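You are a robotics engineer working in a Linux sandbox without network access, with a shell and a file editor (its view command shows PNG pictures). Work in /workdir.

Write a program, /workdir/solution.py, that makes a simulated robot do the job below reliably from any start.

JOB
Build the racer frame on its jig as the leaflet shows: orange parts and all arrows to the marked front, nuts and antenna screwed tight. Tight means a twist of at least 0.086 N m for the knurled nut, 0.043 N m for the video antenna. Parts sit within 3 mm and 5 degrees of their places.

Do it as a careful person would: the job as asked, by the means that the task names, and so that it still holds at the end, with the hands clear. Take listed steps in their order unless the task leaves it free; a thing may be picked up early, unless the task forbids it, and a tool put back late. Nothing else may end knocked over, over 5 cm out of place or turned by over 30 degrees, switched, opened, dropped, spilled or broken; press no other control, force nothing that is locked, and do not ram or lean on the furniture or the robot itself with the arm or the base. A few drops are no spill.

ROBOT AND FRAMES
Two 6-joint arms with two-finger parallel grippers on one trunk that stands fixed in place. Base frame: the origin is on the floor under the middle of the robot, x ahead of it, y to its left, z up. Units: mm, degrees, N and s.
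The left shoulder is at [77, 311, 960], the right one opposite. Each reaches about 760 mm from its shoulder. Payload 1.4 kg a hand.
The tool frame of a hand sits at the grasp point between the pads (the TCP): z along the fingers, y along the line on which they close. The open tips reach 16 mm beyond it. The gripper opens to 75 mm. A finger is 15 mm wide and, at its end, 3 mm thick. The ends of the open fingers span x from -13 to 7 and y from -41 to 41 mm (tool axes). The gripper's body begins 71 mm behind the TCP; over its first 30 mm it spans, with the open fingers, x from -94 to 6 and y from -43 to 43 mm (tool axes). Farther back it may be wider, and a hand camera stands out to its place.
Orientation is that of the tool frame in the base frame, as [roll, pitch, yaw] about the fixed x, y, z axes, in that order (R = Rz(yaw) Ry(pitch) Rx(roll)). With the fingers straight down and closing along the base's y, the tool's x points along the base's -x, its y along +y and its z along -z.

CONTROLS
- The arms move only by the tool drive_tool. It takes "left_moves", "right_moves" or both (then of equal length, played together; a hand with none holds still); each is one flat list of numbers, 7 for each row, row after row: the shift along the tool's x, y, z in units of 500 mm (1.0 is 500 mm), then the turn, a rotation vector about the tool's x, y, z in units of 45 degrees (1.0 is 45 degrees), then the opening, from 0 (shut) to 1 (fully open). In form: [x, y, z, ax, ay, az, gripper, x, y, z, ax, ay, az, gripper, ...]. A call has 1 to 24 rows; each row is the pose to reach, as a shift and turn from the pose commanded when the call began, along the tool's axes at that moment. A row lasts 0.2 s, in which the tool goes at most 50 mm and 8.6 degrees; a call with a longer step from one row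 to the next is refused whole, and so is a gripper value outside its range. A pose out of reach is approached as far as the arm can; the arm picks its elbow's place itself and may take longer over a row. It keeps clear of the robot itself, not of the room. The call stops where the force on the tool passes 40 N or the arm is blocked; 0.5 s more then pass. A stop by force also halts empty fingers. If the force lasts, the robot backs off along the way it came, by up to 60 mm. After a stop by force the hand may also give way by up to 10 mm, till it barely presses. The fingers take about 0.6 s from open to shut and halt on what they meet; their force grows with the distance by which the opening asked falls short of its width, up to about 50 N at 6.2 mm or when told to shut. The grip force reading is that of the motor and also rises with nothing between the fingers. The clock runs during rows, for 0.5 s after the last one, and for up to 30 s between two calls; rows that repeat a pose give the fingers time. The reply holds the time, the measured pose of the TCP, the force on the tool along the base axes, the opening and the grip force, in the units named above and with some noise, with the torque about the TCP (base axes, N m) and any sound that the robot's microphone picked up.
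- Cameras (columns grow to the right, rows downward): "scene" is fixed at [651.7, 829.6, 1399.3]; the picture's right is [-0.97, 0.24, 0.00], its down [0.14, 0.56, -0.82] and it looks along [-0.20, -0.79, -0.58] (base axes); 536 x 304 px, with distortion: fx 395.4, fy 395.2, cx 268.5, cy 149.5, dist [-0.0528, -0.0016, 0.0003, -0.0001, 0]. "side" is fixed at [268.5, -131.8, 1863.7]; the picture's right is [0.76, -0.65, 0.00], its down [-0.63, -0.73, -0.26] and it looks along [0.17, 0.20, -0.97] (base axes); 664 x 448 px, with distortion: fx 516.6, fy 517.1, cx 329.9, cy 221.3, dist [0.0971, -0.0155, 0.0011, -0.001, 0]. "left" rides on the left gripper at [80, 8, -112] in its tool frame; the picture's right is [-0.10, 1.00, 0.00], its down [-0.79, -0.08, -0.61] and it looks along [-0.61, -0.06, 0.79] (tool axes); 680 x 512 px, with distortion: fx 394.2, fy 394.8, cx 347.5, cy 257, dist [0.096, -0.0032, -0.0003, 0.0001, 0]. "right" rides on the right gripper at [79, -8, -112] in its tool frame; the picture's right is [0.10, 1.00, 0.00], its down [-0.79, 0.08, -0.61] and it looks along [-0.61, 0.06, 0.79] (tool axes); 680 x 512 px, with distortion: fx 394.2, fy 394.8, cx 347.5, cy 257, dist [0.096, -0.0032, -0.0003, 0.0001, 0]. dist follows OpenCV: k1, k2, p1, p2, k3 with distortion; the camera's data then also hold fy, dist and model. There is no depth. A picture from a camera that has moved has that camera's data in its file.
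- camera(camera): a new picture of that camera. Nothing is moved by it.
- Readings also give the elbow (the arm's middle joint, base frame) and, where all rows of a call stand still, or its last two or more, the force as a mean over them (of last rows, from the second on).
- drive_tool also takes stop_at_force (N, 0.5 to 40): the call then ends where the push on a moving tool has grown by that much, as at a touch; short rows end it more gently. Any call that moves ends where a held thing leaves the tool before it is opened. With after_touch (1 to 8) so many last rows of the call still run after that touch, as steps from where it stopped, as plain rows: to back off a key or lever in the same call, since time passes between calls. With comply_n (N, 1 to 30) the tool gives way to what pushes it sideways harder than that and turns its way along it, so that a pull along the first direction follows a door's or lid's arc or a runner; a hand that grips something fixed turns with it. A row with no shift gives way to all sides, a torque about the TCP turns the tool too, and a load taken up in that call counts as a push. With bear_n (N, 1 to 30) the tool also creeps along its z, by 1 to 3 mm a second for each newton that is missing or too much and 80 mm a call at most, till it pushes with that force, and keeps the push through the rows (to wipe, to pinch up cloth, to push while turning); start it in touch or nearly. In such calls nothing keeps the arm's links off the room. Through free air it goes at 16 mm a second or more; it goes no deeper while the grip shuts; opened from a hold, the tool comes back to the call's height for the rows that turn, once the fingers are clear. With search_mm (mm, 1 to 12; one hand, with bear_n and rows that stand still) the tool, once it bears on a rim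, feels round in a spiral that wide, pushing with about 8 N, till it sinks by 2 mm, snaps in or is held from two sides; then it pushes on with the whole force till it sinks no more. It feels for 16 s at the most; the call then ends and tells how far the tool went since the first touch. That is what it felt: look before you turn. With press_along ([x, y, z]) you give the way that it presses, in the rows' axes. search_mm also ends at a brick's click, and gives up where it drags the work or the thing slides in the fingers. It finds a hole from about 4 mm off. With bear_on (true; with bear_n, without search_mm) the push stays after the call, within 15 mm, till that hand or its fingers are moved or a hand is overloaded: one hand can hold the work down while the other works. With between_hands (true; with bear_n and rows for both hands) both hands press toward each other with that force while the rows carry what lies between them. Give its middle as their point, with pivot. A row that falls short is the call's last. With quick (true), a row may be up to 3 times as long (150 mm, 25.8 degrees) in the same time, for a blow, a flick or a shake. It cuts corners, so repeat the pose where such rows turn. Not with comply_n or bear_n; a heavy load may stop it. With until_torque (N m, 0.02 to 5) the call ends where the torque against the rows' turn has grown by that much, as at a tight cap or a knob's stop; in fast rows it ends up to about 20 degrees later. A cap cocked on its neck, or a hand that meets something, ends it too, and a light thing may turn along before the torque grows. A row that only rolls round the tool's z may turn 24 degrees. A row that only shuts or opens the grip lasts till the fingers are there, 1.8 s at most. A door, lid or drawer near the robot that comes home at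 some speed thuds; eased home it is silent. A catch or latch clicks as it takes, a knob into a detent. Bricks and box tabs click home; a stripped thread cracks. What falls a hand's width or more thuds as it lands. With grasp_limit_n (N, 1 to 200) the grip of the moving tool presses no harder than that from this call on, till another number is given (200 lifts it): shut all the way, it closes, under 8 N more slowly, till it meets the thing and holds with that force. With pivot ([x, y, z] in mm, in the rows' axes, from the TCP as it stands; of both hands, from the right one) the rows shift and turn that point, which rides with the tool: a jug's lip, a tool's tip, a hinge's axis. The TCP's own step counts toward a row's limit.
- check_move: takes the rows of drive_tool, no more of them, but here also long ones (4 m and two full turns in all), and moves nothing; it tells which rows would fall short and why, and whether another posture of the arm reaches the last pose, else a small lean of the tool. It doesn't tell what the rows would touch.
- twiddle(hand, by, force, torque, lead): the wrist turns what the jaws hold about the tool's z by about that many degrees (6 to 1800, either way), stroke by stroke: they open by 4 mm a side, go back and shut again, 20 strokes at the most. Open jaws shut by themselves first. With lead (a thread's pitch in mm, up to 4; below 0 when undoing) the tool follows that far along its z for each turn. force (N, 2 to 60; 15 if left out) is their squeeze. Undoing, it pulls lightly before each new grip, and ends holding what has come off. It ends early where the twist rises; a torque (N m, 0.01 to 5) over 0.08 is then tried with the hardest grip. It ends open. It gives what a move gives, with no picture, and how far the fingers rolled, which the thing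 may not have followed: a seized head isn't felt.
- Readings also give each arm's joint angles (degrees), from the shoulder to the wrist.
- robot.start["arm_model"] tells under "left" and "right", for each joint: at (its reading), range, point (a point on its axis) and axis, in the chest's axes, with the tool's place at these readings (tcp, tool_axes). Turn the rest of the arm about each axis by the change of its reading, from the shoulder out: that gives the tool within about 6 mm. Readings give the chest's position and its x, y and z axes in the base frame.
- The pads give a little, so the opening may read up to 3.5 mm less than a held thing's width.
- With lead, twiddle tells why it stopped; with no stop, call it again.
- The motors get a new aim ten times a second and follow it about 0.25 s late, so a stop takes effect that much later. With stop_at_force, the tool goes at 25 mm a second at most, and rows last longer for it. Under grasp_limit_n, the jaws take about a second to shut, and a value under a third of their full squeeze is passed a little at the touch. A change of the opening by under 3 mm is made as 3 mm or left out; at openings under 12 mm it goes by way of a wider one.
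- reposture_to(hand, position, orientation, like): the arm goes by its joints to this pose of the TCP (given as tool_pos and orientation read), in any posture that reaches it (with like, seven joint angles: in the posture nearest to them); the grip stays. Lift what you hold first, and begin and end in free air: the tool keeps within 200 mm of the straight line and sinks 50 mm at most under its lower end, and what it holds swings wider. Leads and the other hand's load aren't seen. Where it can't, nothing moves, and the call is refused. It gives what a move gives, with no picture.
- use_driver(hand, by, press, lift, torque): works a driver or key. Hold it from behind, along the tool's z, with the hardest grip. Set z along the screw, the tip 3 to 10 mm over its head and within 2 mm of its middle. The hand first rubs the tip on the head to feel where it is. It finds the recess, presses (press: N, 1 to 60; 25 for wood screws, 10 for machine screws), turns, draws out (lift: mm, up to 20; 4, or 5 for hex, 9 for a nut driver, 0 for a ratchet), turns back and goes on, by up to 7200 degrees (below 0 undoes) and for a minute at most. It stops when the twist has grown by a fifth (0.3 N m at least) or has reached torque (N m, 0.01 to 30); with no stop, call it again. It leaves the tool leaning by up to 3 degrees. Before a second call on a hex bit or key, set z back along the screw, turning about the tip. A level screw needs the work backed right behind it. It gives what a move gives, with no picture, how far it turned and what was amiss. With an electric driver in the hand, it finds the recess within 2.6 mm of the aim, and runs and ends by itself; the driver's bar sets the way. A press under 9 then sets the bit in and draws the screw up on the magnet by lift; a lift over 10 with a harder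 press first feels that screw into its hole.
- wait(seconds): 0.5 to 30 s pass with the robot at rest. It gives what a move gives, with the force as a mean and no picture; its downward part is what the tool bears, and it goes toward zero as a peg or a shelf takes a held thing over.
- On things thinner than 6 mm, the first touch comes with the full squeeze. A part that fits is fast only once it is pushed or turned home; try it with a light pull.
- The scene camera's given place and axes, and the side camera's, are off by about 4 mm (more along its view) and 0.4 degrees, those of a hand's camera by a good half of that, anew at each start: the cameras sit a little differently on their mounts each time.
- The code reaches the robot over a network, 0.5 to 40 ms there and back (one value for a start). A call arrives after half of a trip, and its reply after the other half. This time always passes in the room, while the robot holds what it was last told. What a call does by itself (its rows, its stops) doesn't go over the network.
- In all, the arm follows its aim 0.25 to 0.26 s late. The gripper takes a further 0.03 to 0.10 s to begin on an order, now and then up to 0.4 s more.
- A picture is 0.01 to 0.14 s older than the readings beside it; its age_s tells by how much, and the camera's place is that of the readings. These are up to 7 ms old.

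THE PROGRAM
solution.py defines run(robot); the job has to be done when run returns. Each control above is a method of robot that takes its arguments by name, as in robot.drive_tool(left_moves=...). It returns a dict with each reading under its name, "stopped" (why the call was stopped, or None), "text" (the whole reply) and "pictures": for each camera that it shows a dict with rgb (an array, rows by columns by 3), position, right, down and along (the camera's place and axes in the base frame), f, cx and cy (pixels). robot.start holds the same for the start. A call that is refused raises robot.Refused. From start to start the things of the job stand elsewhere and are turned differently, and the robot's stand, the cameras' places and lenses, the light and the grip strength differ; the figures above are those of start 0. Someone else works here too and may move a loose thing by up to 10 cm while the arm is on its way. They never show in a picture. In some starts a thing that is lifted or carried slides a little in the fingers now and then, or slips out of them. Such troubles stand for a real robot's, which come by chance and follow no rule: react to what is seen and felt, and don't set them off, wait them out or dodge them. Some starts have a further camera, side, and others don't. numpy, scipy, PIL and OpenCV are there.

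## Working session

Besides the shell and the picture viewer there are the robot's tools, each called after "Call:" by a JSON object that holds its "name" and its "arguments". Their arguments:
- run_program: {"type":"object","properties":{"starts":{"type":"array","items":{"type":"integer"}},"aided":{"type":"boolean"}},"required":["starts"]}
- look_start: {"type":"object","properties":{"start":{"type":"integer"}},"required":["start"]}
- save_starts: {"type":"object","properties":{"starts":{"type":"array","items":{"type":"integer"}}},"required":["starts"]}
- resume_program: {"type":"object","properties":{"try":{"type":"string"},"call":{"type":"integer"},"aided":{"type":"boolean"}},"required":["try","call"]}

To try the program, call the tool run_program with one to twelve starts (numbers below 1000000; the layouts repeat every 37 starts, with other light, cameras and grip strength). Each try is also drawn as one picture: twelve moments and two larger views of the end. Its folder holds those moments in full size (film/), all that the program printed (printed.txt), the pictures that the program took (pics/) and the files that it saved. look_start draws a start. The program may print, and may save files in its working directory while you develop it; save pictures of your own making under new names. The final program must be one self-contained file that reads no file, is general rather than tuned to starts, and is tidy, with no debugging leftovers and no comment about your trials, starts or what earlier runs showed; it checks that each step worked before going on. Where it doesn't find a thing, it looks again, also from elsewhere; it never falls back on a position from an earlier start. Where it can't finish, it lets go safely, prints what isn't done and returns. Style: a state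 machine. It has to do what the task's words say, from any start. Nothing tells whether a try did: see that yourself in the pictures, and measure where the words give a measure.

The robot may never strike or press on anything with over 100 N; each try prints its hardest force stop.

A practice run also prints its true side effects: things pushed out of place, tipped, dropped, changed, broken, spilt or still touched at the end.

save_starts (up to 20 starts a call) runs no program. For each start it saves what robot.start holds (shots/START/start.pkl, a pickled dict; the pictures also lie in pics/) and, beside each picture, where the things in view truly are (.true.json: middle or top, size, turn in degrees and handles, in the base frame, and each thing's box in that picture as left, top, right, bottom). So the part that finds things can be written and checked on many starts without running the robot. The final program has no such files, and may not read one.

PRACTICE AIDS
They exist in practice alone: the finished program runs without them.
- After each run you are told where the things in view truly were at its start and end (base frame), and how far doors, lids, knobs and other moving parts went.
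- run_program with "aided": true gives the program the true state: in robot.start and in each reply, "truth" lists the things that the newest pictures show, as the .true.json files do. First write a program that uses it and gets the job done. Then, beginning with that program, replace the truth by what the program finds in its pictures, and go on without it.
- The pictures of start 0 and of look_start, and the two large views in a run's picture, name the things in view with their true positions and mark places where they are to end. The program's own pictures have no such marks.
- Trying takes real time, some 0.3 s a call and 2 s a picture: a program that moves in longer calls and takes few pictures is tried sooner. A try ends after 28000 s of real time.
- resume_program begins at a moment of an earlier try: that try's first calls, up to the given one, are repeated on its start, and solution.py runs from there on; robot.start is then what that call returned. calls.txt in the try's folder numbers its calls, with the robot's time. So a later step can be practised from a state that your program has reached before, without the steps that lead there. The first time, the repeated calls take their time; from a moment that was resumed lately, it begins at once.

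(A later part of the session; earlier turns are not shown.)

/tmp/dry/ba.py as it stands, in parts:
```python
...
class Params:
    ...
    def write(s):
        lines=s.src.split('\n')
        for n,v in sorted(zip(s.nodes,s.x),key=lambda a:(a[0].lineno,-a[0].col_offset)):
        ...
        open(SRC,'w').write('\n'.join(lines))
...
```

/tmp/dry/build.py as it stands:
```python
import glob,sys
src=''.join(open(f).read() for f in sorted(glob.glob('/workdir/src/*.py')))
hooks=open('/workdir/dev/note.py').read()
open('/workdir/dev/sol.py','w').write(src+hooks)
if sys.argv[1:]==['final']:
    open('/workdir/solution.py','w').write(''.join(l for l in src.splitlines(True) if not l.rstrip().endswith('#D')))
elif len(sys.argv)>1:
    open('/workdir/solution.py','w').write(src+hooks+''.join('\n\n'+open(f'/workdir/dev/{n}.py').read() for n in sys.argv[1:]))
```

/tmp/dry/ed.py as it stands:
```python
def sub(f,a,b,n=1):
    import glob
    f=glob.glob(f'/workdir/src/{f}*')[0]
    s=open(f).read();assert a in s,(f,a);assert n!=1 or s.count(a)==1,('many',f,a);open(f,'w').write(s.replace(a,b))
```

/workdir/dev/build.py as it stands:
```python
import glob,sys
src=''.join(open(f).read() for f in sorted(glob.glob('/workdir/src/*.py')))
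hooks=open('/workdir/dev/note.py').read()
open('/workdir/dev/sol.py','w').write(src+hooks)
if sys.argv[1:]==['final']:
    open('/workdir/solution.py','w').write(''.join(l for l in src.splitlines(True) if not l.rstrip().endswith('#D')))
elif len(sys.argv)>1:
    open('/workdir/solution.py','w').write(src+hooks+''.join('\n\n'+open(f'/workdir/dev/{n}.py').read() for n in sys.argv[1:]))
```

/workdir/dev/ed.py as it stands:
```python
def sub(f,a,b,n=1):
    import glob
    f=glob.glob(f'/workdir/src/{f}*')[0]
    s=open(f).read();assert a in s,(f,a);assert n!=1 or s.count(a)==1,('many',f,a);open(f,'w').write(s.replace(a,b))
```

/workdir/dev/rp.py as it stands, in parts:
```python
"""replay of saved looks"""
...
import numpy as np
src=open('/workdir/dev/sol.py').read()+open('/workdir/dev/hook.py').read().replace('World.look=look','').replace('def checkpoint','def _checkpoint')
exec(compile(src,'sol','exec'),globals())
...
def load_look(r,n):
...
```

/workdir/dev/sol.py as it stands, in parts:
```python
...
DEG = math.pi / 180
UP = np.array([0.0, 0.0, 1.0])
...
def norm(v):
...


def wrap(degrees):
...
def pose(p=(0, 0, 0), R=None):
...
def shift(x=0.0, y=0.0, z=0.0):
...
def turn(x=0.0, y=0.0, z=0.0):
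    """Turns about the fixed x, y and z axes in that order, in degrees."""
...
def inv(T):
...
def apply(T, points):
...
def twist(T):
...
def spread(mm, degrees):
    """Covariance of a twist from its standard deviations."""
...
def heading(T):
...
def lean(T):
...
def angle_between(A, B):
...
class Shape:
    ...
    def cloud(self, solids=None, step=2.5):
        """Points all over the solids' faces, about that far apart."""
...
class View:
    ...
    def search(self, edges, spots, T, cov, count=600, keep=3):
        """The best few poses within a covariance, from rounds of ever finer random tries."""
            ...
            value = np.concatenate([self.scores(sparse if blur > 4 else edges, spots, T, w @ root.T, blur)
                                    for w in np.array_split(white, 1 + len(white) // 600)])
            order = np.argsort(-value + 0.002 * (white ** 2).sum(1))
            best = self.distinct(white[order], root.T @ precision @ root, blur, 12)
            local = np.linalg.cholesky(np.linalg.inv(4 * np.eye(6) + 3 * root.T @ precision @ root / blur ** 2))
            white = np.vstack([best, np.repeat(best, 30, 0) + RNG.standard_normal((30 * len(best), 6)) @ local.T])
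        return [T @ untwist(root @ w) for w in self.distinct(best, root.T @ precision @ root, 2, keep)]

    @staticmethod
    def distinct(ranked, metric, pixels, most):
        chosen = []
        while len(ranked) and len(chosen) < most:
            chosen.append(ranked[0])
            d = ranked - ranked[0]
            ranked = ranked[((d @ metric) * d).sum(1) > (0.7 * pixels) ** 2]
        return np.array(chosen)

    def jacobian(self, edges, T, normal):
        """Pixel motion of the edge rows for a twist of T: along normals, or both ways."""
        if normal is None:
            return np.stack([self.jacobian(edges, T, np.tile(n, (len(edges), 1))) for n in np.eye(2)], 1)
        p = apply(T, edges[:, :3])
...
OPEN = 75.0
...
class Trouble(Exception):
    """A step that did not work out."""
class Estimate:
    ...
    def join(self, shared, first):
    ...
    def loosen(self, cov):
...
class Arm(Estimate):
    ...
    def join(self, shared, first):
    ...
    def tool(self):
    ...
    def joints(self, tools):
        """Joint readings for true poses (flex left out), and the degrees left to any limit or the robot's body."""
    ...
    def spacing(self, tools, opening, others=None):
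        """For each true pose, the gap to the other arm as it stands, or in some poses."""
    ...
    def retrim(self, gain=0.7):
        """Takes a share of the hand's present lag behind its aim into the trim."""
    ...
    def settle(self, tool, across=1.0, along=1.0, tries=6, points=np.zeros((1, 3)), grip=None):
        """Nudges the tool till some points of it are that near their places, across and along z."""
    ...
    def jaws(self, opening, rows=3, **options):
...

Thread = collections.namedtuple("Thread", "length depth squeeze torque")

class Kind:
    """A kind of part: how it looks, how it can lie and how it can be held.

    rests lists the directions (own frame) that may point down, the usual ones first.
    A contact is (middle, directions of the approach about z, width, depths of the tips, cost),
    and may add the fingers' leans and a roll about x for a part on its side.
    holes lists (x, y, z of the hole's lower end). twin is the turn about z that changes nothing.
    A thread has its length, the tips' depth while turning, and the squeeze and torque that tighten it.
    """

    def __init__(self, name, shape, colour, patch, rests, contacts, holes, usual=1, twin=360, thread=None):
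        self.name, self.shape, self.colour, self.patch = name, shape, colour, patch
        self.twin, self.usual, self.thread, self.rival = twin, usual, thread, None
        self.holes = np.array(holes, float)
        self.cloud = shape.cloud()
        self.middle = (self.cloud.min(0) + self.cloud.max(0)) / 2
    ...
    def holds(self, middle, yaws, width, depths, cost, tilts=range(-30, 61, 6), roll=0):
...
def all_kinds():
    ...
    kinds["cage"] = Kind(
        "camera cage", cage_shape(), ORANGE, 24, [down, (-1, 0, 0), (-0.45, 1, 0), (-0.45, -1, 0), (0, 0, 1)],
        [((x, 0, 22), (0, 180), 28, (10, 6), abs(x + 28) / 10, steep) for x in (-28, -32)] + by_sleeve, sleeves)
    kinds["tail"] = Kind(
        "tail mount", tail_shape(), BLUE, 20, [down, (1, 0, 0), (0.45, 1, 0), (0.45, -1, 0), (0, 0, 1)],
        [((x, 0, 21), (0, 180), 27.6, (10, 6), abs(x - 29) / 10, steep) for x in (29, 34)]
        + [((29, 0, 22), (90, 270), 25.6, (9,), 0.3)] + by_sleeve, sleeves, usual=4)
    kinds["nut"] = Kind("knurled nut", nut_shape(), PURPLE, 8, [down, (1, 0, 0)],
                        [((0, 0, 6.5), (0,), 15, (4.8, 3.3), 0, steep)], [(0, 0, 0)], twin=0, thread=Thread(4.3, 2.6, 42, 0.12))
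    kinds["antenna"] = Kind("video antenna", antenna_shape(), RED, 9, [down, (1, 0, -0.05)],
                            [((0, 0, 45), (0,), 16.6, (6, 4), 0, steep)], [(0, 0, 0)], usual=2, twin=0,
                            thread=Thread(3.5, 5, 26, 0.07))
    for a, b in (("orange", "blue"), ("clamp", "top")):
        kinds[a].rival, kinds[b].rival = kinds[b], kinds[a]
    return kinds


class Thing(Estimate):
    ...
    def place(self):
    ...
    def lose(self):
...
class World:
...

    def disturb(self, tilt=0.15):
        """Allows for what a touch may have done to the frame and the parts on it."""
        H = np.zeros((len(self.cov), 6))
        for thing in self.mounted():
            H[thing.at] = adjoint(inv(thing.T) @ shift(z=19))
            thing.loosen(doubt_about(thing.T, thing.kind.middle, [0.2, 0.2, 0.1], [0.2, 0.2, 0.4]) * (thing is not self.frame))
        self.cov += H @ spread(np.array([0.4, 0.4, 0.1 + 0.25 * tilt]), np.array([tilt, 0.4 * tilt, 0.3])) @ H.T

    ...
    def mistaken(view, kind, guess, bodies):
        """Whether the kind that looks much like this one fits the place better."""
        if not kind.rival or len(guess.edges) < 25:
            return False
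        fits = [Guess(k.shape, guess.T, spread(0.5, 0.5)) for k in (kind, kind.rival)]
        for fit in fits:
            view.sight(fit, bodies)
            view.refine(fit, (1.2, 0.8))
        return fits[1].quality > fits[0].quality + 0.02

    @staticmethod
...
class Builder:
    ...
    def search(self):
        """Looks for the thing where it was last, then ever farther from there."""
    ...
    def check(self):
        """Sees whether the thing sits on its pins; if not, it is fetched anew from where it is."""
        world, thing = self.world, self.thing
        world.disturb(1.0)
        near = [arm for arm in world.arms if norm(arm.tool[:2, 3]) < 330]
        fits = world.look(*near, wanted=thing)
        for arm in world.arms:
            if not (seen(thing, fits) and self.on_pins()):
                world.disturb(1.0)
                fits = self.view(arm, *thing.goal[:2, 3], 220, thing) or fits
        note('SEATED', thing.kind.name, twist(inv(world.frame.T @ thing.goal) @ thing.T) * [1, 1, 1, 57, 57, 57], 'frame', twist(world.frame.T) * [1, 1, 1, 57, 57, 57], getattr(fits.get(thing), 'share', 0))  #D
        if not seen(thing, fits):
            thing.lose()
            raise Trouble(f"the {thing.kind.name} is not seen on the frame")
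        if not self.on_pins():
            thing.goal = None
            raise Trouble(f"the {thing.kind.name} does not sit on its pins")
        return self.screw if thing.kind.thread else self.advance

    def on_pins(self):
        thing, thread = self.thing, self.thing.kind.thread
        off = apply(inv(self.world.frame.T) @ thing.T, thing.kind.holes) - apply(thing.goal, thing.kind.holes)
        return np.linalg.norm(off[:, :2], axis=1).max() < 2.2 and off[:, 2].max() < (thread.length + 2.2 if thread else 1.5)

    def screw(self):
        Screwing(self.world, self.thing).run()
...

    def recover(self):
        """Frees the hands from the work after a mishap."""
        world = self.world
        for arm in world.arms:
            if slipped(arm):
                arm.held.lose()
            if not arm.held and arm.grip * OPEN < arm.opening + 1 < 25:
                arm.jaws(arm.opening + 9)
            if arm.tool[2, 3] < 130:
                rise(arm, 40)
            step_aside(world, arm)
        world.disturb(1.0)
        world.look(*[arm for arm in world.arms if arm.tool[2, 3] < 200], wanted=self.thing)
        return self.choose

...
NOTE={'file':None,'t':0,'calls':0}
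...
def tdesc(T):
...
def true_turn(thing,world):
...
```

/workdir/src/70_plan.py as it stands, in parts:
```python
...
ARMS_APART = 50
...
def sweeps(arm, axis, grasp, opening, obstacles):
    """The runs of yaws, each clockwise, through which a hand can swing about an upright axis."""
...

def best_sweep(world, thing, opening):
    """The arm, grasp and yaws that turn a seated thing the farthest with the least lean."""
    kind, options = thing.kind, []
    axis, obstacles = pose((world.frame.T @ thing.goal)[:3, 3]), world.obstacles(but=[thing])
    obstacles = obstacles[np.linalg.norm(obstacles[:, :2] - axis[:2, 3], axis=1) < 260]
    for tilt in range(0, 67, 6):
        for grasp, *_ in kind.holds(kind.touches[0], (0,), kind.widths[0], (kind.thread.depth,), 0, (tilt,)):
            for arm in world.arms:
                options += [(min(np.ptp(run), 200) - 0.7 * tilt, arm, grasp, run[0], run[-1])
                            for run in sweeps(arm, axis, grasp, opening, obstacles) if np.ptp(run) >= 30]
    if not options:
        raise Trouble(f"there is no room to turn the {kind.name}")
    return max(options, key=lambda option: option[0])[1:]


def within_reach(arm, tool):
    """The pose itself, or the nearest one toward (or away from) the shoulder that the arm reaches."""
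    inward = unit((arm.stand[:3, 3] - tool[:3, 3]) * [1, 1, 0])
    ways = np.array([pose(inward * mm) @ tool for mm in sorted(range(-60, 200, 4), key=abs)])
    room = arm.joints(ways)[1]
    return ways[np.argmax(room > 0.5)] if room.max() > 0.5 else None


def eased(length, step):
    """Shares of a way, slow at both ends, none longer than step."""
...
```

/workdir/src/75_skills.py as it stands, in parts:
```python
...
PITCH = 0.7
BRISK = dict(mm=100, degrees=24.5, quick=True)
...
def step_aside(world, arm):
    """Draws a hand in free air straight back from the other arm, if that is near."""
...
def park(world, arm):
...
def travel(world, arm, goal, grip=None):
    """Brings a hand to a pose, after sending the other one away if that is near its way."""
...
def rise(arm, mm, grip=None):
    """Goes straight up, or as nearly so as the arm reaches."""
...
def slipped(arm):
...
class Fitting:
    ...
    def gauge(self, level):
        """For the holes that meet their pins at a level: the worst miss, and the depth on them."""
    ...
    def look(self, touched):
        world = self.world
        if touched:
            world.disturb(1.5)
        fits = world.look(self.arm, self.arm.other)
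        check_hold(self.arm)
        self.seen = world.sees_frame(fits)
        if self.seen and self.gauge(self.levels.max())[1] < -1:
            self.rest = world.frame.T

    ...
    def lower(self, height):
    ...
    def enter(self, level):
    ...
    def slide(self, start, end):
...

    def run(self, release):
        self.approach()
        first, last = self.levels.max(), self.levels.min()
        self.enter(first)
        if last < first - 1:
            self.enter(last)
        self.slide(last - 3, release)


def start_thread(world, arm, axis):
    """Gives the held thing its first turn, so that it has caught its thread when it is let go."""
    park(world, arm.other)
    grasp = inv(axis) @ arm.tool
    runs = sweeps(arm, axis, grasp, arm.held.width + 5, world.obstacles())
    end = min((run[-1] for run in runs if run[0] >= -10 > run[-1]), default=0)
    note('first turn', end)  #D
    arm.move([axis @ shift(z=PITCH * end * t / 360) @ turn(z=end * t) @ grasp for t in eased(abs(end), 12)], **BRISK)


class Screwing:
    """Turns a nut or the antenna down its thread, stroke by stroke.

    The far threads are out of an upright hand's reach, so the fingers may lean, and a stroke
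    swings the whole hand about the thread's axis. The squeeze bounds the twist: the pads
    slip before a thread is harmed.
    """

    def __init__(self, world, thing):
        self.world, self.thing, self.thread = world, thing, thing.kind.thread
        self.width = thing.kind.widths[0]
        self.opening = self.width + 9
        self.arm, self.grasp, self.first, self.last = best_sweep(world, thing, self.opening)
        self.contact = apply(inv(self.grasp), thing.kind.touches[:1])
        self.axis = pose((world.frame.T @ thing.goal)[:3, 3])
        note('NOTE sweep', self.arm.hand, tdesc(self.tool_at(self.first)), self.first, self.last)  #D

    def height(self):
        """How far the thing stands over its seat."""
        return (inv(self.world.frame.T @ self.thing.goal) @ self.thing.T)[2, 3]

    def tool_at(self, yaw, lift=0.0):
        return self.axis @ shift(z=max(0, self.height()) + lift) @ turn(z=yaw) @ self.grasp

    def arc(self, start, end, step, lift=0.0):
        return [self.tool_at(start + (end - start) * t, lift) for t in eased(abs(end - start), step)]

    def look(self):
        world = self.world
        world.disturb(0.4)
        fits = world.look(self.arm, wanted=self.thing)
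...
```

```bash
cd /workdir; cat > dev/an_sl.py <<'EOF'
import re,glob,sys,numpy as np,collections
R=collections.defaultdict(list)
for d in sorted(glob.glob(f'/workdir/runs/{sys.argv[1]}_start*')):
    G=[];plan=None
    for l in open(d+'/log.txt'):
        if 'PLAN' in l and 'held' in l and 'seat' in l: plan=l.split('PLAN ')[1].split(' cost')[0];rel=float(l.split('rel ')[1]);G=[]
        m=re.search(r'\[(\d+) .*gauge ([\d.]+) \[(.*?)\] worst ([\d.]+)',l)
        if m and plan:
            g=(int(m[1]),float(m[2]),float(m[3].split()[2]),float(m[4]))
            if G and G[-1][0]==g[0]: G[-1]=g
            else: G.append(g)
        if 'SEATED' in l and plan and len(G)>1:
            z=float(re.search(r'\[[^\]]*\].*?\[(.*?)\]',l)[1].split()[2])
            R[plan].append((d[-2:],round(-G[-2][2],1),round(G[-1][1]+G[-1][2]-rel,1),round(G[-1][3],1),round(z,1)));plan=None
for k,v in R.items():
    print(k,len(v),'over release pct',np.percentile([x[2] for x in v],[0,50,90,100]).round(1),'miss',np.percentile([x[3] for x in v],[50,100]),'seated z',np.percentile([x[4] for x in v],[0,50,100]).round(1))
    if k[0] in 'kv': print('   (start,dip depth,over,miss,z)',' '.join(','.join(map(str,x)) for x in v))
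EOF
python3 dev/an_sl.py 026; grep -h "TROUBLE.*sit on\|TROUBLE.*out of reach\|TROUBLE.*orange\|TROUBLE.*stopped on" runs/026_start*/log.txt; grep -l "TROUBLE.*sit on\|TROUBLE.*out of reach\|TROUBLE.*orange" runs/026_start*/log.txt; sed -n 1,30p runs/022_start21/printed.txt | cut -c1-100 | tail -19
```

```text
blue motor arm 24 over release pct [-0.1  0.7  1.5  2.5] miss [0.55 1.1 ] seated z [-0.8 -0.4  0.8]
orange motor arm 24 over release pct [-0.3  0.3  0.8  2.2] miss [0.6 1.2] seated z [-0.6  0.2  0.7]
arm clamp 12 over release pct [-0.9 -0.2  0.3  1. ] miss [0.4 0.6] seated z [-0.3 -0.   0.2]
speed controller 12 over release pct [-1.1  0.2  1.1  3. ] miss [0.4 0.6] seated z [-0.1  0.1  0.3]
flight controller 12 over release pct [-0.4  0.6  2.7  3.3] miss [0.35 0.7 ] seated z [-0.6 -0.4  0. ]
tail mount 12 over release pct [-1.4  0.3  1.6  3.7] miss [0.4 0.8] seated z [0.  0.3 0.4]
camera cage 12 over release pct [0.1 0.9 1.4 3.5] miss [0.25 0.6 ] seated z [0.1 0.5 0.9]
top plate 10 over release pct [-0.2  0.1  2.4  3.9] miss [0.25 0.5 ] seated z [-0.3 -0.2  0. ]
knurled nut 26 over release pct [-1.  -0.4  1.6  3.5] miss [0.3 1.1] seated z [ 2.   3.9 13.1]
   (start,dip depth,over,miss,z) 37,2.8,-0.4,0.1,3.7 37,5.5,-0.4,1.0,3.9 38,3.3,-0.5,0.1,3.9 40,4.7,-0.4,0.0,3.8 40,6.1,-0.6,0.3,4.0 40,6.0,-1.0,0.3,13.1 40,5.8,-0.7,0.6,3.9 42,2.0,1.8,0.3,4.0 43,5.9,-0.7,0.2,3.8 43,2.5,-0.6,0.4,4.1 47,4.1,-0.2,0.1,3.8 47,3.7,-0.5,0.3,3.8 47,3.5,-0.4,0.2,4.1 47,5.5,-0.2,0.1,3.9 53,4.0,-0.4,0.1,4.0 53,1.7,1.3,0.4,4.0 53,4.4,-0.2,0.3,4.1 58,1.5,0.5,0.3,3.8 58,1.6,3.5,1.1,2.0 68,2.8,-0.4,0.1,3.8 68,2.3,-0.6,0.3,3.9 68,5.3,-0.1,0.2,3.9 71,3.4,-0.5,0.2,3.9 71,3.8,-0.4,0.1,3.9 71,1.9,2.1,0.8,4.4 71,5.1,-0.0,0.4,4.3
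video antenna 2 over release pct [-0.1 -0.  -0.   0. ] miss [0.4 0.6] seated z [3.2 3.2 3.3]
   (start,dip depth,over,miss,z) 47,3.4,-0.0,0.6,3.3 71,2.5,-0.1,0.2,3.2
[368 378] TROUBLE the hand was stopped on its way
[811 1132] TROUBLE the knurled nut does not sit on its pins
[1069 1395] TROUBLE the knurled nut does not sit on its pins
[1123 1460] TROUBLE the knurled nut is out of reach of its pins in this grasp
[1146 1479] TROUBLE the knurled nut is out of reach of its pins in this grasp
[623 759] TROUBLE the knurled nut does not sit on its pins
[649 808] TROUBLE the hand was stopped on its way
[348 338] TROUBLE the orange motor arm does not go onto its pins
runs/026_start40/log.txt
runs/026_start58/log.txt
runs/026_start68/log.txt
8 [(794.0, -90.0), (800.0, 167.0)] F [0.7, -0.8, -0.2] T [0.01, -0.01, -0.01] 24.0 0.0 j6 117.6 ['t:
4 [(794.0, -90.0), (800.0, 136.0)] F [0.3, -0.8, 0.0] T [0.03, 0.02, 0.01] 14.4 6.3 j6 87.4 ['t: 689
4 [(794.0, -90.0), (800.0, 141.0)] F [2.4, -0.2, -0.5] T [-0.02, -0.01, 0.02] 0.0 20.2 j6 87.1 ['t: 
6 [(794.0, -90.0), (800.0, 141.0)] F [-0.7, 1.5, 0.1] T [0.0, 0.01, 0.02] 0.0 6.9 j6 87.2 ['t: 698.9
6 [(794.0, -90.0), (800.0, 131.0)] F [-1.4, 0.9, 1.1] T [0.06, 0.01, 0.02] 0.0 8.7 j6 87.3 ['t: 704.
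8 [(794.0, -90.0), (800.0, 126.0)] F [-1.7, 0.9, 0.4] T [-0.01, 0.0, 0.01] 0.0 8.5 j6 87.0 ['t: 709.
8 [(794.0, -90.0), (800.0, 123.0)] F [-0.6, -0.2, 0.1] T [0.01, 0.01, 0.03] 0.0 8.0 j6 87.3 ['t: 714
11 [(794.0, -90.0), (799.0, 111.0)] F [-0.9, 0.9, 0.2] T [0.0, -0.06, 0.02] 0.0 41.9 j6 87.3 ['t: 71
11 [(794.0, -90.0), (800.0, 112.0)] F [-0.8, 1.3, 0.0] T [0.0, 0.02, 0.04] 0.4 0.3 j6 87.3 ['t: 724.
14 [(794.0, -90.0), (799.0, 96.0)] F [-1.2, 0.9, 0.3] T [0.03, 0.0, 0.01] 0.0 41.7 j6 87.4 ['t: 730.
14 [(794.0, -90.0), (799.0, 85.0)] F [-1.4, -0.1, 0.4] T [-0.02, 0.0, 0.01] 0.4 0.0 j6 87.0 ['t: 735
18 [(794.0, -90.0), (799.0, 80.0)] F [-1.0, 2.0, 0.3] T [0.02, 0.03, 0.0] 0.0 0.1 j6 87.4 ['t: 740.0
18 [(794.0, -90.0), (799.0, 79.0)] F [0.9, 0.5, -0.1] T [0.03, 0.01, 0.04] 0.4 0.1 j6 87.2 ['t: 745.
24 [(794.0, -90.0), (799.0, 80.0)] F [-0.6, 1.2, 0.7] T [0.02, 0.03, -0.01] 0.0 38.9 j6 87.4 ['t: 75
24 [(794.0, -90.0), (799.0, 80.0)] F [0.0, 0.0, -0.4] T [0.02, -0.01, 0.02] 0.0 41.4 j6 87.6 ['t: 75
32 [(794.0, -90.0), (799.0, 80.0)] F [-1.5, 1.2, -0.5] T [0.01, -0.01, 0.0] 0.0 5.1 j6 86.9 ['t: 759
32 [(794.0, -90.0), (799.0, 79.0)] F [-1.8, 0.7, 0.9] T [0.01, -0.04, 0.01] 0.0 0.1 j6 87.3 ['t: 764
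45 [(794.0, -90.0), (799.0, 79.0)] F [1.3, 0.3, 0.2] T [0.09, 0.05, 0.02] 0.0 33.9 j6 87.1 ['t: 768.
45 [(794.0, -90.0), (799.0, 79.0)] F [-0.8, 0.4, 0.6] T [-0.02, -0.06, 0.02] 0.0 41.7 j6 87.2 ['t: 7
```

```bash
cd /workdir; grep -A40 "def loft" src/10_geom.py | head -60; sed -n '/TROUBLE.*sit on/{x;p;x;p};h' runs/026_start40/log.txt | cut -c1-150 | sed 's/  */ /g'; sed -n '/TROUBLE.*sit on/{x;p;x;p};h' runs/026_start68/log.txt | cut -c1-150| sed 's/  */ /g'; grep -n -B28 "TROUBLE.*sit on" runs/026_start40/log.txt | grep "film\|jumped\|first\|REPLY\|height\|TROUB" | cut -c1-140| sed 's/  */ /g'; grep -n -B22 "TROUBLE.*sit on" runs/026_start68/log.txt | grep "film\|jumped\|first\|REPLY\|height\|TROUB" | cut -c1-140| sed 's/  */ /g'
```

```text
    def loft(self, rings, colour=None, T=np.eye(4), step=None, convex=True):
        """A body through rings of equally many points, counter-clockwise from the last."""
        rings = apply(T, np.array(rings))
        ahead = np.roll(rings, -1, 1)
        sides = unit(np.cross(ahead[:-1] - rings[1:], ahead[1:] - rings[:-1]))
        caps = unit(np.cross(rings, ahead).sum(1))
        faces = np.concatenate([-caps[0] + 0 * sides[:1], sides, caps[-1] + 0 * sides[:1]])
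        groups = ((rings, ahead, faces[:-1], faces[1:]),
                  (rings[:-1], rings[1:], np.roll(sides, 1, 1), sides))
        for group in groups:
            a, b, n1, n2 = (g.reshape(-1, 3) for g in group)
            self._sample(a, b, n1, n2, (n1 * n2).sum(1) > 0.6, step)
        if convex:
            self.lump(rings[:, ::max(1, rings.shape[1] // 12)].reshape(-1, 3))
        if colour is not None:
            self._cover(rings, ahead, sides, caps, colour, convex)

    def _cover(self, rings, ahead, sides, caps, colour, convex):
        a, b, c, d = (g.reshape(-1, 3) for g in (rings[:-1], ahead[:-1], rings[1:], ahead[1:]))
        normals = sides.reshape(-1, 3)
        if convex:
            for ring, after, cap in ((rings[0], ahead[0], -caps[0]), (rings[-1], ahead[-1], caps[-1])):
                middle = ring * 0 + ring.mean(0)
                a, b, c, d = (np.vstack(p) for p in ((a, ring), (b, after), (c, middle), (d, middle)))
                normals = np.vstack([normals, ring * 0 + cap])
        area = np.linalg.norm(np.cross(d - a, c - b), axis=1) / 2
        count = int(np.clip(area.sum() / 14, 6, 200))
        i = np.searchsorted(np.cumsum(area), (np.arange(count) + 0.5) / count * area.sum())
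        u, v = (0.15 + 0.7 * (np.arange(count)[:, None] * k % 1) for k in (0.7549, 0.5698))
        points = (a[i] * (1 - u) + b[i] * u) * (1 - v) + (c[i] * (1 - u) + d[i] * u) * v
        self.paint(points, colour, normals[i])

    def prism(self, outline, z0, z1, colour=None, bevel=0.0, **more):
        rings = [level(outline, z0), level(outline, z1)]
        if bevel:
            small = (outline - outline.mean(0)) * (1 - 2 * bevel / np.ptp(outline, axis=0)) + outline.mean(0)
            rings = [level(small, z0), level(outline, z0 + bevel), level(outline, z1 - bevel), level(small, z1)]
        self.loft(rings, colour, **more)

    def lathe(self, profile, colour=None, at=(0, 0), n=24, **more):
        self.loft([level(circle(r, n, at), z) for r, z in profile], colour, **more)
[811 1132] SEATED knurled nut [ 4. 4.51 1.44 3.09 -0.19 -3.9 ] frame [ 2.6 3.45 2.93 -4.91 0.13 0.5 ] 0.93
[811 1132] TROUBLE the knurled nut does not sit on its pins
[1069 1395] SEATED knurled nut [ 0.18 -2.02 13.11 1.18 0.36 -4.6 ] frame [17.5 29.41 1.06 -1.7 0.61 18.19] 0.86
[1069 1395] TROUBLE the knurled nut does not sit on its pins
1503-[797 1097] TROUBLE the fingers lost the knurled nut
1506-[800 1100] jumped knurled nut 0.37 0.97 [ 5.64 10.45 8.72 7.75 -4.7 8.66]
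1508-[800 1100] film 271
1514-[801 1100] film 272
1515-[801 1100] route left to [-15.24 -26.7 80.75] spare -0.00 height 230.47 rows 32
1516-[801 1100] route right to [-279.1 -493.51 233.03] spare 8.00 height None rows 22
1521-[806 1118] film 273
1522-[806 1118] route right to [ -6. -30.86 88.57] spare 0.00 height None rows 22
1523-[806 1118] route left to [-279.5 440.49 232.75] spare 1.85 height None rows 22
1528-[811 1132] film 274
1530:[811 1132] TROUBLE the knurled nut does not sit on its pins
2021-[1054 1351] film 381
2023-[1054 1351] film 382
2026-[1054 1351] route left to [-279.5 440.49 232.75] spare 8.00 height None rows 17
2028-[1055 1357] first turn -80
2030-[1059 1362] jumped knurled nut 0.59 0.83 [-0.15 -2.66 8.75 1.21 0.56 -7.25]
2032-[1059 1362] film 383
2033-[1059 1362] route left to [-15.24 -26.7 80.75] spare 0.00 height 228.82 rows 32
2034-[1059 1362] route right to [-279.1 -493.51 233.03] spare 7.36 height 233.03 rows 33
2037-[1064 1380] jumped knurled nut 0.18 0.59 [-0.98 0.3 2.98 19.13 -2.54 -1.06]
2039-[1064 1380] film 384
2040-[1064 1380] route right to [ -6. -30.86 88.57] spare 0.00 height None rows 22
2041-[1064 1380] route left to [-279.5 440.49 232.75] spare 4.48 height None rows 22
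2045-[1069 1395] film 385
2047:[1069 1395] TROUBLE the knurled nut does not sit on its pins
```

```bash
cd /workdir; cp -r src /tmp/src_026; cat > /tmp/e.py <<'EOF'
import sys,re; sys.path.insert(0,'/workdir/dev')
from ed import sub
s=open('/workdir/src/75_skills.py').read()
i=s.index('def start_thread')
s=s[:i]+'''def start_thread(world, arm, axis):
    """Gives the held thing its first turn, so that it has caught its thread when it is let go."""
    park(world, arm.other)
    grasp = inv(axis) @ arm.tool
    runs = sweeps(arm, axis, grasp, arm.held.width + 5, world.obstacles())
    end = min((run[-1] for run in runs if run[0] >= -10 > run[-1]), default=0)
    note('first turn', end)  #D
    if end:
        arm.move(orbit(arm, shift(z=-0.3) @ axis, grasp, 0, max(end, -150), 12), **BRISK)


class Screwing:
    """Turns a nut or the antenna down its thread, stroke by stroke.

    The far threads are out of an upright hand's reach, so the fingers may lean, and a stroke
    swings the whole hand about the thread's axis. The squeeze bounds the twist: the pads
    slip before a thread is harmed.
    """

    def __init__(self, world, thing):
        self.world, self.thing, self.thread = world, thing, thing.kind.thread
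        self.width = thing.kind.widths[0]
        self.opening = self.width + 9
        self.arm, self.grasp, self.first, self.last = best_sweep(world, thing, self.opening)
        self.contact = apply(inv(self.grasp), thing.kind.touches[:1])
        self.axis = pose((world.frame.T @ thing.goal)[:3, 3])
        note('NOTE sweep', self.arm.hand, tdesc(self.tool_at(self.first)), self.first, self.last)  #D

    def height(self):
        """How far the thing stands over its seat."""
        return (inv(self.world.frame.T @ self.thing.goal) @ self.thing.T)[2, 3]

    def tool_at(self, yaw, lift=0.0):
        return self.axis @ shift(z=max(0, self.height()) + lift) @ turn(z=yaw) @ self.grasp

    def arc(self, start, end, pace, lift=0.0):
        return orbit(self.arm, self.axis @ shift(z=max(0, self.height()) + lift), self.grasp, start, end, pace)

    def look(self):
        world = self.world
        world.disturb(0.4)
        fits = world.look(self.arm, wanted=self.thing)
        note('  height', self.height(), twist(inv(self.axis) @ self.thing.T) * [1, 1, 1, 57, 57, 57], 'frame', twist(world.frame.T) * [1, 1, 1, 57, 57, 57], getattr(fits.get(self.thing), 'share', 0), true_turn(self.thing, world))  #D
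        self.axis = pose((world.frame.T @ self.thing.goal)[:3, 3])
        if not world.on_pins(self.thing) or not world.in_jig():
            raise Trouble(f"the {self.thing.kind.name} or the frame has left its place")

    def approach(self):
        world, arm, kind = self.world, self.arm, self.thing.kind
        lift = kind.cloud[:, 2].max() - kind.touches[0][2] + self.thread.depth + 8
        yaws = np.linspace(self.last, self.first, 13)
        way = np.array([self.tool_at(yaw, lift) for yaw in yaws])
        if arm.spacing(way, self.opening).min() < 2 * ARMS_APART:
            park(world, arm.other)
        room = arm.joints(way)[1]
        start, *_, end = yaws[room >= min(1, np.sort(room)[-2])]
        travel(world, arm, self.tool_at(start, lift), self.opening)
        self.look()
        arm.move(self.arc(start, end, 20, lift), hold=1, **BRISK)
        self.look()
        arm.retrim()
        arm.settle(self.tool_at(end), 1.5, 1.5, 4, self.contact)
        if end < self.first:
            self.swing_back(end)

    def swing_back(self, start):
        """Opens the fingers and brings them round to where a stroke begins."""
        arm = self.arm
        if not arm.move(self.arc(start, self.first, 20), self.opening, wait=1, **BRISK):
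            raise Trouble("the hand ran into something")
        sideways, height = arm.off(self.tool_at(self.first), self.contact)
        arm.retrim(0.4)
        if sideways > 2.5 or abs(height) > 2.2:
            arm.settle(self.tool_at(self.first), 1.8, 1.8, 3, self.contact)

    def stroke(self, span, pace, squeeze, **stop):
        """Grips, turns clockwise, lets go and swings back. Gives the degrees turned, and whether the twist ended it."""
        arm, thing, trim = self.arm, self.thing, self.arm.trim
        end = max(self.last, self.first - span)
        if arm.move(self.arc(self.first, end, pace), 0, wait=1, grasp_limit_n=squeeze, **BRISK, **stop):
            arm.off(self.tool_at(end), self.contact)  #D
            yaw = end
        else:
            middle = (self.first + end) / 2
            yaw = middle + wrap(heading(arm.tool @ inv(self.tool_at(middle))))
        note('  stroke open', arm.opening, arm.squeeze, 'T', arm.torque, 'F', arm.force, 'turned', self.first - yaw, arm.stop)  #D
        held, firm, arm.trim = abs(arm.opening - self.width + 1.5) < 4, "torque" in arm.stop, trim
        if not held:
            raise Trouble(f"the fingers lost the {thing.kind.name}")
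        thing.T = thing.T @ shift(z=-np.clip(self.height(), 0, PITCH * abs(self.first - yaw) / 380))
        thing.loosen(spread(np.array([0, 0, 0.2]), np.array([0, 0, 12])))
        self.swing_back(yaw)
        return self.first - yaw, firm

    def run_down(self):
        """Spins the thing till it stands on its seat or sinks no more."""
        stalls = 0
        while self.height() > 0.15 and stalls < 2:
            before = self.height()
            for _ in range(math.ceil(np.clip(before / PITCH * 380, 200, 340) / (self.first - self.last))):
                self.stroke(360, 17, self.thread.spin)
            self.look()
            stalls += before - self.height() < 0.1

    def tighten(self):
        """Slow, hard strokes, till the thread's torque ends two of them in a row at their start."""
        stops = 0
        for _ in range(8):
            turned, firm = self.stroke(100, 8, self.thread.squeeze, until_torque=self.thread.torque)
            self.look()  #D
            note('NOTE tighten', firm, 'after', turned, true_turn(self.thing, self.world))  #D
            stops = stops + 1 if firm and (turned < 30 or not stops) else int(firm)
            if stops == 2:
                break
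        return stops == 2

    def run(self):
        self.approach()
        self.run_down()
        tight = self.tighten()
        self.look()
        rise(self.arm, 30)
        note('NOTE screwed', tight, self.height())  #D
        if self.height() > 1.0:
            raise Trouble(f"the {self.thing.kind.name} is not tight on its seat")
'''
open('/workdir/src/75_skills.py','w').write(s)

sub('75','''    def run(self, release):
        self.approach()
        first, last = self.levels.max(), self.levels.min()
        self.enter(first)
        if last < first - 1:
            self.enter(last)
        self.slide(last - 3, release)
''','''    def meet_thread(self, level, release):
        """Goes on down to where the thread begins. Tells whether the thing got there."""
        for _ in range(3):
            miss, depth = self.gauge(level)
            if self.seen and level - depth < release + 1.0:
                return True
            if miss > 1.4 or angle_between(self.rest, self.world.frame.T) > 2:
                break
            self.slide(release, release - 0.5)
        note('NOTE thread not met')  #D
        return False

    def run(self, release):
        self.approach()
        first, last = self.levels.max(), self.levels.min()
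        for _ in range(3):
            self.enter(first)
            if last < first - 1:
                self.enter(last)
            self.slide(last - 3, release)
            if not self.thing.kind.thread or self.meet_thread(last, release):
                return
            self.lower(first + 7)
        raise Trouble(f"the {self.thing.kind.name} does not reach its thread")
''')

s=open('/workdir/src/70_plan.py').read()
i=s.index('def best_sweep');j=s.index('def within_reach')
s=s[:i]+'''def strain(arm, axis, grasp, yaws):
    """Along a swing about an axis, the degrees summed up of whichever joint has the most to do; big joints count more."""
    q = arm.joints(np.array([axis @ turn(z=yaw) @ grasp for yaw in yaws]))[0]
    steps = np.abs(np.diff(q, axis=0)) / DEG * [2.4, 2.4, 2.4, 2.4, 1.2, 1]
    return np.r_[0, np.cumsum(np.maximum(steps.max(1), np.abs(np.diff(yaws))))]


def orbit(arm, axis, grasp, start, end, pace):
    """The poses of a swing about an axis, so paced that the soft joints keep up with it."""
    yaws = np.linspace(start, end, 25)
    sums = strain(arm, axis, grasp, yaws)
    return [axis @ turn(z=yaw) @ grasp for yaw in np.interp(eased(sums[-1], pace) * sums[-1], sums, yaws)]


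def best_sweep(world, thing, opening):
    """The arm, grasp and yaws that turn a seated thing the fastest with the least lean."""
    kind, options = thing.kind, []
    axis, obstacles = pose((world.frame.T @ thing.goal)[:3, 3]), world.obstacles(but=[thing])
    obstacles = obstacles[np.linalg.norm(obstacles[:, :2] - axis[:2, 3], axis=1) < 260]
    for tilt, arm in itertools.product(range(0, 67, 6), world.arms):
        for grasp, *_ in kind.holds(kind.touches[0], (0,), kind.widths[0], (kind.thread.depth,), 0, (tilt,)):
            for run in sweeps(arm, axis, grasp, opening, obstacles):
                sums = strain(arm, axis, grasp, run)
                options += [((run[a] - run[b]) / (sums[b] - sums[a] + 90) * (1 - tilt / 250), arm, grasp, run[a], run[b])
                            for a, b in itertools.combinations(range(len(run)), 2) if b - a > 5 and sums[b] - sums[a] < 265]
    if not options:
        raise Trouble(f"there is no room to turn the {kind.name}")
    return max(options, key=lambda option: option[0])[1:]


'''+s[j:]
open('/workdir/src/70_plan.py','w').write(s)

sub('50','"length depth squeeze torque"','"length depth spin squeeze torque"')
sub('50',"A thread has its length, the tips' depth while turning, and the squeeze and torque that tighten it.","A thread has its length, the tips' depth while turning, the squeeze that spins it, and the\n    squeeze and torque that tighten it.")
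sub('50','Thread(4.3, 2.6, 42, 0.12)','Thread(4.3, 3.0, 30, 42, 0.12)')
sub('50','Thread(3.5, 5, 26, 0.07)','Thread(3.5, 5, 22, 26, 0.07)')

# on_pins and in_jig live in the world
sub('80','''    def on_pins(self):
        thing, thread = self.thing, self.thing.kind.thread
        off = apply(inv(self.world.frame.T) @ thing.T, thing.kind.holes) - apply(thing.goal, thing.kind.holes)
        return np.linalg.norm(off[:, :2], axis=1).max() < 2.2 and off[:, 2].max() < (thread.length + 2.2 if thread else 1.5)

''','')
sub('80','self.on_pins()','world.on_pins(thing)',2)
sub('60','''    def disturb(self, tilt=0.15):''','''    def on_pins(self, thing):
        """Whether a thing's holes are where its seat has them; a threaded thing may stand on its thread's top."""
        thread = thing.kind.thread
        off = apply(inv(self.frame.T) @ thing.T, thing.kind.holes) - apply(thing.goal, thing.kind.holes)
        return np.linalg.norm(off[:, :2], axis=1).max() < 2.2 and off[:, 2].max() < (thread.length + 2.2 if thread else 1.5)

    def in_jig(self):
        return norm(apply(self.frame.T, 19 * UP) - 19 * UP) < 2.6 and angle_between(self.frame.T, np.eye(4)) < 3

    def disturb(self, tilt=0.15):''')

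# rival test
sub('60','''    @staticmethod
    def mistaken(view, kind, guess, bodies):
        """Whether the kind that looks much like this one fits the place better."""
        if not kind.rival or len(guess.edges) < 25:
            return False
''','''    def mistaken(self, view, kind, guess, bodies):
        """Whether a kind that looks much like this one, and is still loose, explains more of the place."""
        if len(guess.edges) < 25 or not any(t.kind is kind.rival and t.goal is None for t in self.things):
            return False
''')
sub('60','''        return fits[1].quality > fits[0].quality + 0.02
''','''        own, rival = ((fit.share - 0.35) * len(fit.edges) / len(guess.edges) + 0.3 * fit.tint for fit in fits)
        note('  rival', kind.name, own, rival)  #D
        return rival > own
''')
# give up frees the hands
sub('80','''    def recover(self):
        """Frees the hands from the work after a mishap."""
        world = self.world
        for arm in world.arms:
            if slipped(arm):
                arm.held.lose()
            if not arm.held and arm.grip * OPEN < arm.opening + 1 < 25:
                arm.jaws(arm.opening + 9)
            if arm.tool[2, 3] < 130:
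                rise(arm, 40)
            step_aside(world, arm)
        world.disturb(1.0)
''','''    def free_hands(self):
        for arm in self.world.arms:
            if slipped(arm):
                arm.held.lose()
            if not arm.held and arm.grip * OPEN < arm.opening + 1 < 50:
                arm.jaws(arm.opening + 11)
            if arm.tool[2, 3] < 130:
                rise(arm, 40)
            step_aside(self.world, arm)

    def recover(self):
        """Frees the hands from the work after a mishap, and looks at it."""
        world = self.world
        self.free_hands()
        world.disturb(1.0)
''')
sub('80','''        world = self.world
        for arm in world.arms:
            with contextlib.suppress(Trouble):
                move = plan''','''        world = self.world
        with contextlib.suppress(Trouble):
            self.free_hands()
        for arm in world.arms:
            with contextlib.suppress(Trouble):
                move = plan''')
EOF
python3 /tmp/e.py; python3 dev/build.py; cd dev; cat > t60.py <<'EOF'
from rp import *
import re
NOTE['print']=0
out=[]
def note(*a):
    if a[0]=='  rival': out.append((a[1],a[2]-a[3]))
for d in sorted(glob.glob('/workdir/runs/026_start*')):
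    L=open(d+'/log.txt').read().split('\n');ns=[0,1,2,3,4,5]
    for i,l in enumerate(L):
        if re.search('PLAN (top|arm cl|orange|blue)',l) and 'held' not in l:
            f=[int(x.split()[-1]) for x in L[i:i+12] if '  film' in x][:2]
            ns+=f[-1:]
    out.clear()
    for n in ns[:13]:
        w,arms,wanted=load_look(d.split('/')[-1],n)
        for t in w.things:
            if t.kind.name=='arm clamp' and t.goal is not None: t.goal=None
        w.look(*arms,wanted=wanted)
    R={}
    for k,v in out: R.setdefault(k[:3],[]).append(round(v,2))
    print(d[-2:],R,flush=True)
EOF
timeout 550 python3 t60.py
```

```text
Traceback (most recent call last):
  File "/workdir/dev/t60.py", line 18, in <module>
    w.look(*arms,wanted=wanted)
    ~~~~~~^^^^^^^^^^^^^^^^^^^^^
  File "sol", line 1481, in look
  File "sol", line 1419, in tie
  File "sol", line 69, in inv
TypeError: 'NoneType' object is not subscriptable
```

```bash
cd /workdir/dev; sed -i "s/if t.kind.name=='arm clamp' and t.goal is not None: t.goal=None/if t.kind.name=='arm clamp' and t.goal is not None: w.things.append(Thing(t.kind));w.things[-1].join(w.cov,0);w.things[-1].extra=1;break/" t60.py; sed -i 's/^out=\[\]/out=[]\nWorld.missing=lambda s:[t for t in s.things if t.T is None and not hasattr(t,"extra")]/' t60.py; timeout 570 python3 t60.py
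```

```text
37 {}
38 {}
40 {}
42 {}
43 {}
47 {}
53 {}
54 {}
58 {}
66 {}
68 {}
71 {}
```

```bash
cd /workdir/dev; sed -i 's/^for d in sorted/import rp;rp.note=note\nfor d in sorted/' t60.py; timeout 570 python3 t60.py
```

```text
37 {'ora': [0.29, 0.13, 0.11, 0.25, 0.22], 'blu': [0.17, 0.18, 0.3, 0.18, 0.23, 0.12, 0.13, 0.2, 0.19, 0.17], 'arm': [0.22, 0.19, 0.16], 'top': [0.09, 0.08, 0.14]}
38 {'ora': [0.14, 0.13, 0.3, 0.18, 0.18, 0.15, 0.19, 0.17, 0.15, 0.29, 0.09, 0.13, 0.24, 0.24], 'blu': [0.22, 0.18, 0.21, 0.12, 0.14, 0.13, 0.18, 0.24], 'arm': [0.25, 0.25, 0.24], 'top': [0.14, 0.14, 0.1, 0.11]}
40 {'blu': [0.25, 0.25, 0.29, 0.17, 0.28, 0.12, 0.13, 0.23, 0.25], 'arm': [0.23, 0.23, 0.25], 'top': [0.13, 0.13, 0.15], 'ora': [0.18, 0.19, 0.27, 0.19, 0.19, 0.21, 0.15, 0.14, 0.13, 0.13, 0.24, 0.24]}
42 {'ora': [0.13, 0.12, 0.26, 0.23, 0.26, 0.23, 0.16, 0.16, 0.08, 0.16, 0.3], 'blu': [0.23, 0.23, 0.12, 0.12, 0.19, 0.09, 0.18, 0.18], 'arm': [0.21, 0.21, 0.24], 'top': [-0.04, -0.01, 0.13, 0.13]}
43 {'ora': [0.3, 0.11, 0.18, 0.17, 0.2, 0.24], 'blu': [0.19, 0.13, 0.19, 0.21, 0.21, 0.12, 0.14, 0.18, 0.19], 'arm': [0.22, 0.21, 0.24], 'top': [-0.04, 0.04, 0.09, 0.11, 0.1]}
47 {'ora': [0.12, 0.28, 0.1, 0.21, 0.2, 0.15, 0.23, 0.23, 0.23], 'blu': [0.2, 0.19, 0.29, 0.12, 0.13, 0.17, 0.18, 0.18, 0.13], 'arm': [0.21, 0.22], 'top': [-0.05, 0.04, 0.0, 0.05, 0.11]}
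53 {'blu': [0.07, 0.22, 0.04, 0.21, 0.12, 0.18, 0.18], 'arm': [0.22, 0.22, 0.23], 'top': [0.06, 0.18, 0.18, 0.2], 'ora': [0.15, 0.14, 0.19, 0.15, 0.11, 0.2, 0.02, 0.1, 0.12, 0.02, 0.09, 0.1, 0.21]}
54 {'ora': [0.17, 0.18, 0.17, 0.22, 0.15, 0.16, 0.16, 0.16, 0.22], 'blu': [0.26, 0.26, 0.2, 0.24, 0.21, 0.12, 0.21, 0.23], 'arm': [0.21, 0.21, 0.24], 'top': [0.11, 0.01, -0.04, 0.13, 0.14, 0.09, 0.09]}
58 {'ora': [0.1, 0.06, 0.08, 0.09, 0.07, 0.07, 0.19, 0.15, 0.19, 0.18, 0.13, 0.14, 0.19, 0.14, 0.3], 'blu': [0.23, 0.21, 0.21, 0.2, 0.12, 0.13, 0.13, 0.19, 0.18], 'arm': [0.25], 'top': [0.13]}
66 {'ora': [0.16, 0.21, 0.16, 0.18, 0.22, 0.15, 0.21, 0.21, 0.15, 0.21, 0.13, 0.12, 0.22], 'blu': [0.25, 0.21, 0.19, 0.19, 0.12, 0.13, 0.19, 0.25], 'arm': [0.21, 0.21, 0.25], 'top': [0.18, 0.18, 0.07, 0.05]}
68 {'ora': [0.3, 0.19, 0.16, 0.28, 0.22, 0.16, 0.14, 0.11, 0.17, 0.17, 0.24], 'blu': [0.22, 0.24, 0.2, 0.21, 0.12, 0.13, 0.15, 0.15, 0.18], 'arm': [0.2, 0.2, 0.21], 'top': [0.17, 0.18, 0.16]}
71 {'ora': [0.15, 0.12, 0.2, 0.18, 0.19, 0.18, 0.14, 0.11, 0.09, 0.01, -0.12, 0.03, 0.25, 0.25], 'blu': [0.21, 0.25, 0.24, 0.13, 0.26, 0.24, 0.15, 0.23, 0.07, 0.11, 0.12, 0.13, 0.18, 0.24], 'arm': [0.21, 0.21, 0.23], 'top': [0.03, 0.12, 0.12, 0.11]}
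```

```bash
cd /workdir; cat > /tmp/e.py <<'EOF'
import sys,re; sys.path.insert(0,'/workdir/dev')
from ed import sub
sub('60','''        own, rival = ((fit.share - 0.35) * len(fit.edges) / len(guess.edges) + 0.3 * fit.tint for fit in fits)
''','''        by_colour = 0.5 * (kind.colour != kind.rival.colour)
        own, rival = ((fit.share - 0.3) * len(fit.edges) / len(guess.edges) + by_colour * fit.tint for fit in fits)
''')
sub('60','return rival > own\n','return rival > own + 0.02\n')
EOF
python3 /tmp/e.py; python3 dev/build.py; cd dev; sed -i "s/print(d\[-2:\],R,/print(d[-2:],{k:sorted(v)[:4] for k,v in R.items()},/" t60.py; timeout 570 python3 t60.py
```

```text
37 {'ora': [0.19, 0.21, 0.37, 0.42], 'blu': [0.21, 0.21, 0.29, 0.29], 'arm': [0.15, 0.18, 0.2], 'top': [0.1, 0.1, 0.15]}
38 {'ora': [0.15, 0.21, 0.21, 0.23], 'blu': [0.21, 0.21, 0.23, 0.3], 'arm': [0.23, 0.23, 0.23], 'top': [0.11, 0.12, 0.16, 0.16]}
40 {'blu': [0.21, 0.22, 0.29, 0.38], 'arm': [0.21, 0.21, 0.23], 'top': [0.14, 0.14, 0.17], 'ora': [0.22, 0.22, 0.23, 0.26]}
42 {'ora': [0.13, 0.2, 0.22, 0.27], 'blu': [0.14, 0.2, 0.2, 0.3], 'arm': [0.19, 0.19, 0.22], 'top': [-0.03, 0.01, 0.14, 0.14]}
43 {'ora': [0.19, 0.28, 0.3, 0.34], 'blu': [0.21, 0.21, 0.23, 0.3], 'arm': [0.19, 0.2, 0.22], 'top': [-0.03, 0.04, 0.12, 0.13]}
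47 {'ora': [0.16, 0.2, 0.25, 0.33], 'blu': [0.2, 0.21, 0.21, 0.29], 'arm': [0.19, 0.2], 'top': [-0.07, 0.0, 0.05, 0.06]}
53 {'blu': [0.06, 0.12, 0.21, 0.3], 'arm': [0.2, 0.2, 0.21], 'top': [0.08, 0.19, 0.2, 0.21], 'ora': [0.03, 0.03, 0.14, 0.16]}
54 {'ora': [0.25, 0.26, 0.27, 0.27], 'blu': [0.21, 0.34, 0.34, 0.35], 'arm': [0.19, 0.19, 0.22], 'top': [-0.03, -0.02, 0.15, 0.15]}
58 {'ora': [0.09, 0.12, 0.12, 0.13], 'blu': [0.21, 0.21, 0.22, 0.3], 'arm': [0.23], 'top': [0.15]}
66 {'ora': [0.2, 0.22, 0.25, 0.25], 'blu': [0.21, 0.22, 0.31, 0.32], 'arm': [0.19, 0.19, 0.23], 'top': [0.07, 0.08, 0.19, 0.19]}
68 {'ora': [0.18, 0.23, 0.26, 0.27], 'blu': [0.21, 0.21, 0.24, 0.25], 'arm': [0.19, 0.19, 0.2], 'top': [0.17, 0.18, 0.19]}
71 {'ora': [-0.21, 0.01, 0.05, 0.16], 'blu': [0.11, 0.18, 0.21, 0.21], 'arm': [0.19, 0.2, 0.22], 'top': [0.08, 0.13, 0.14, 0.14]}
```

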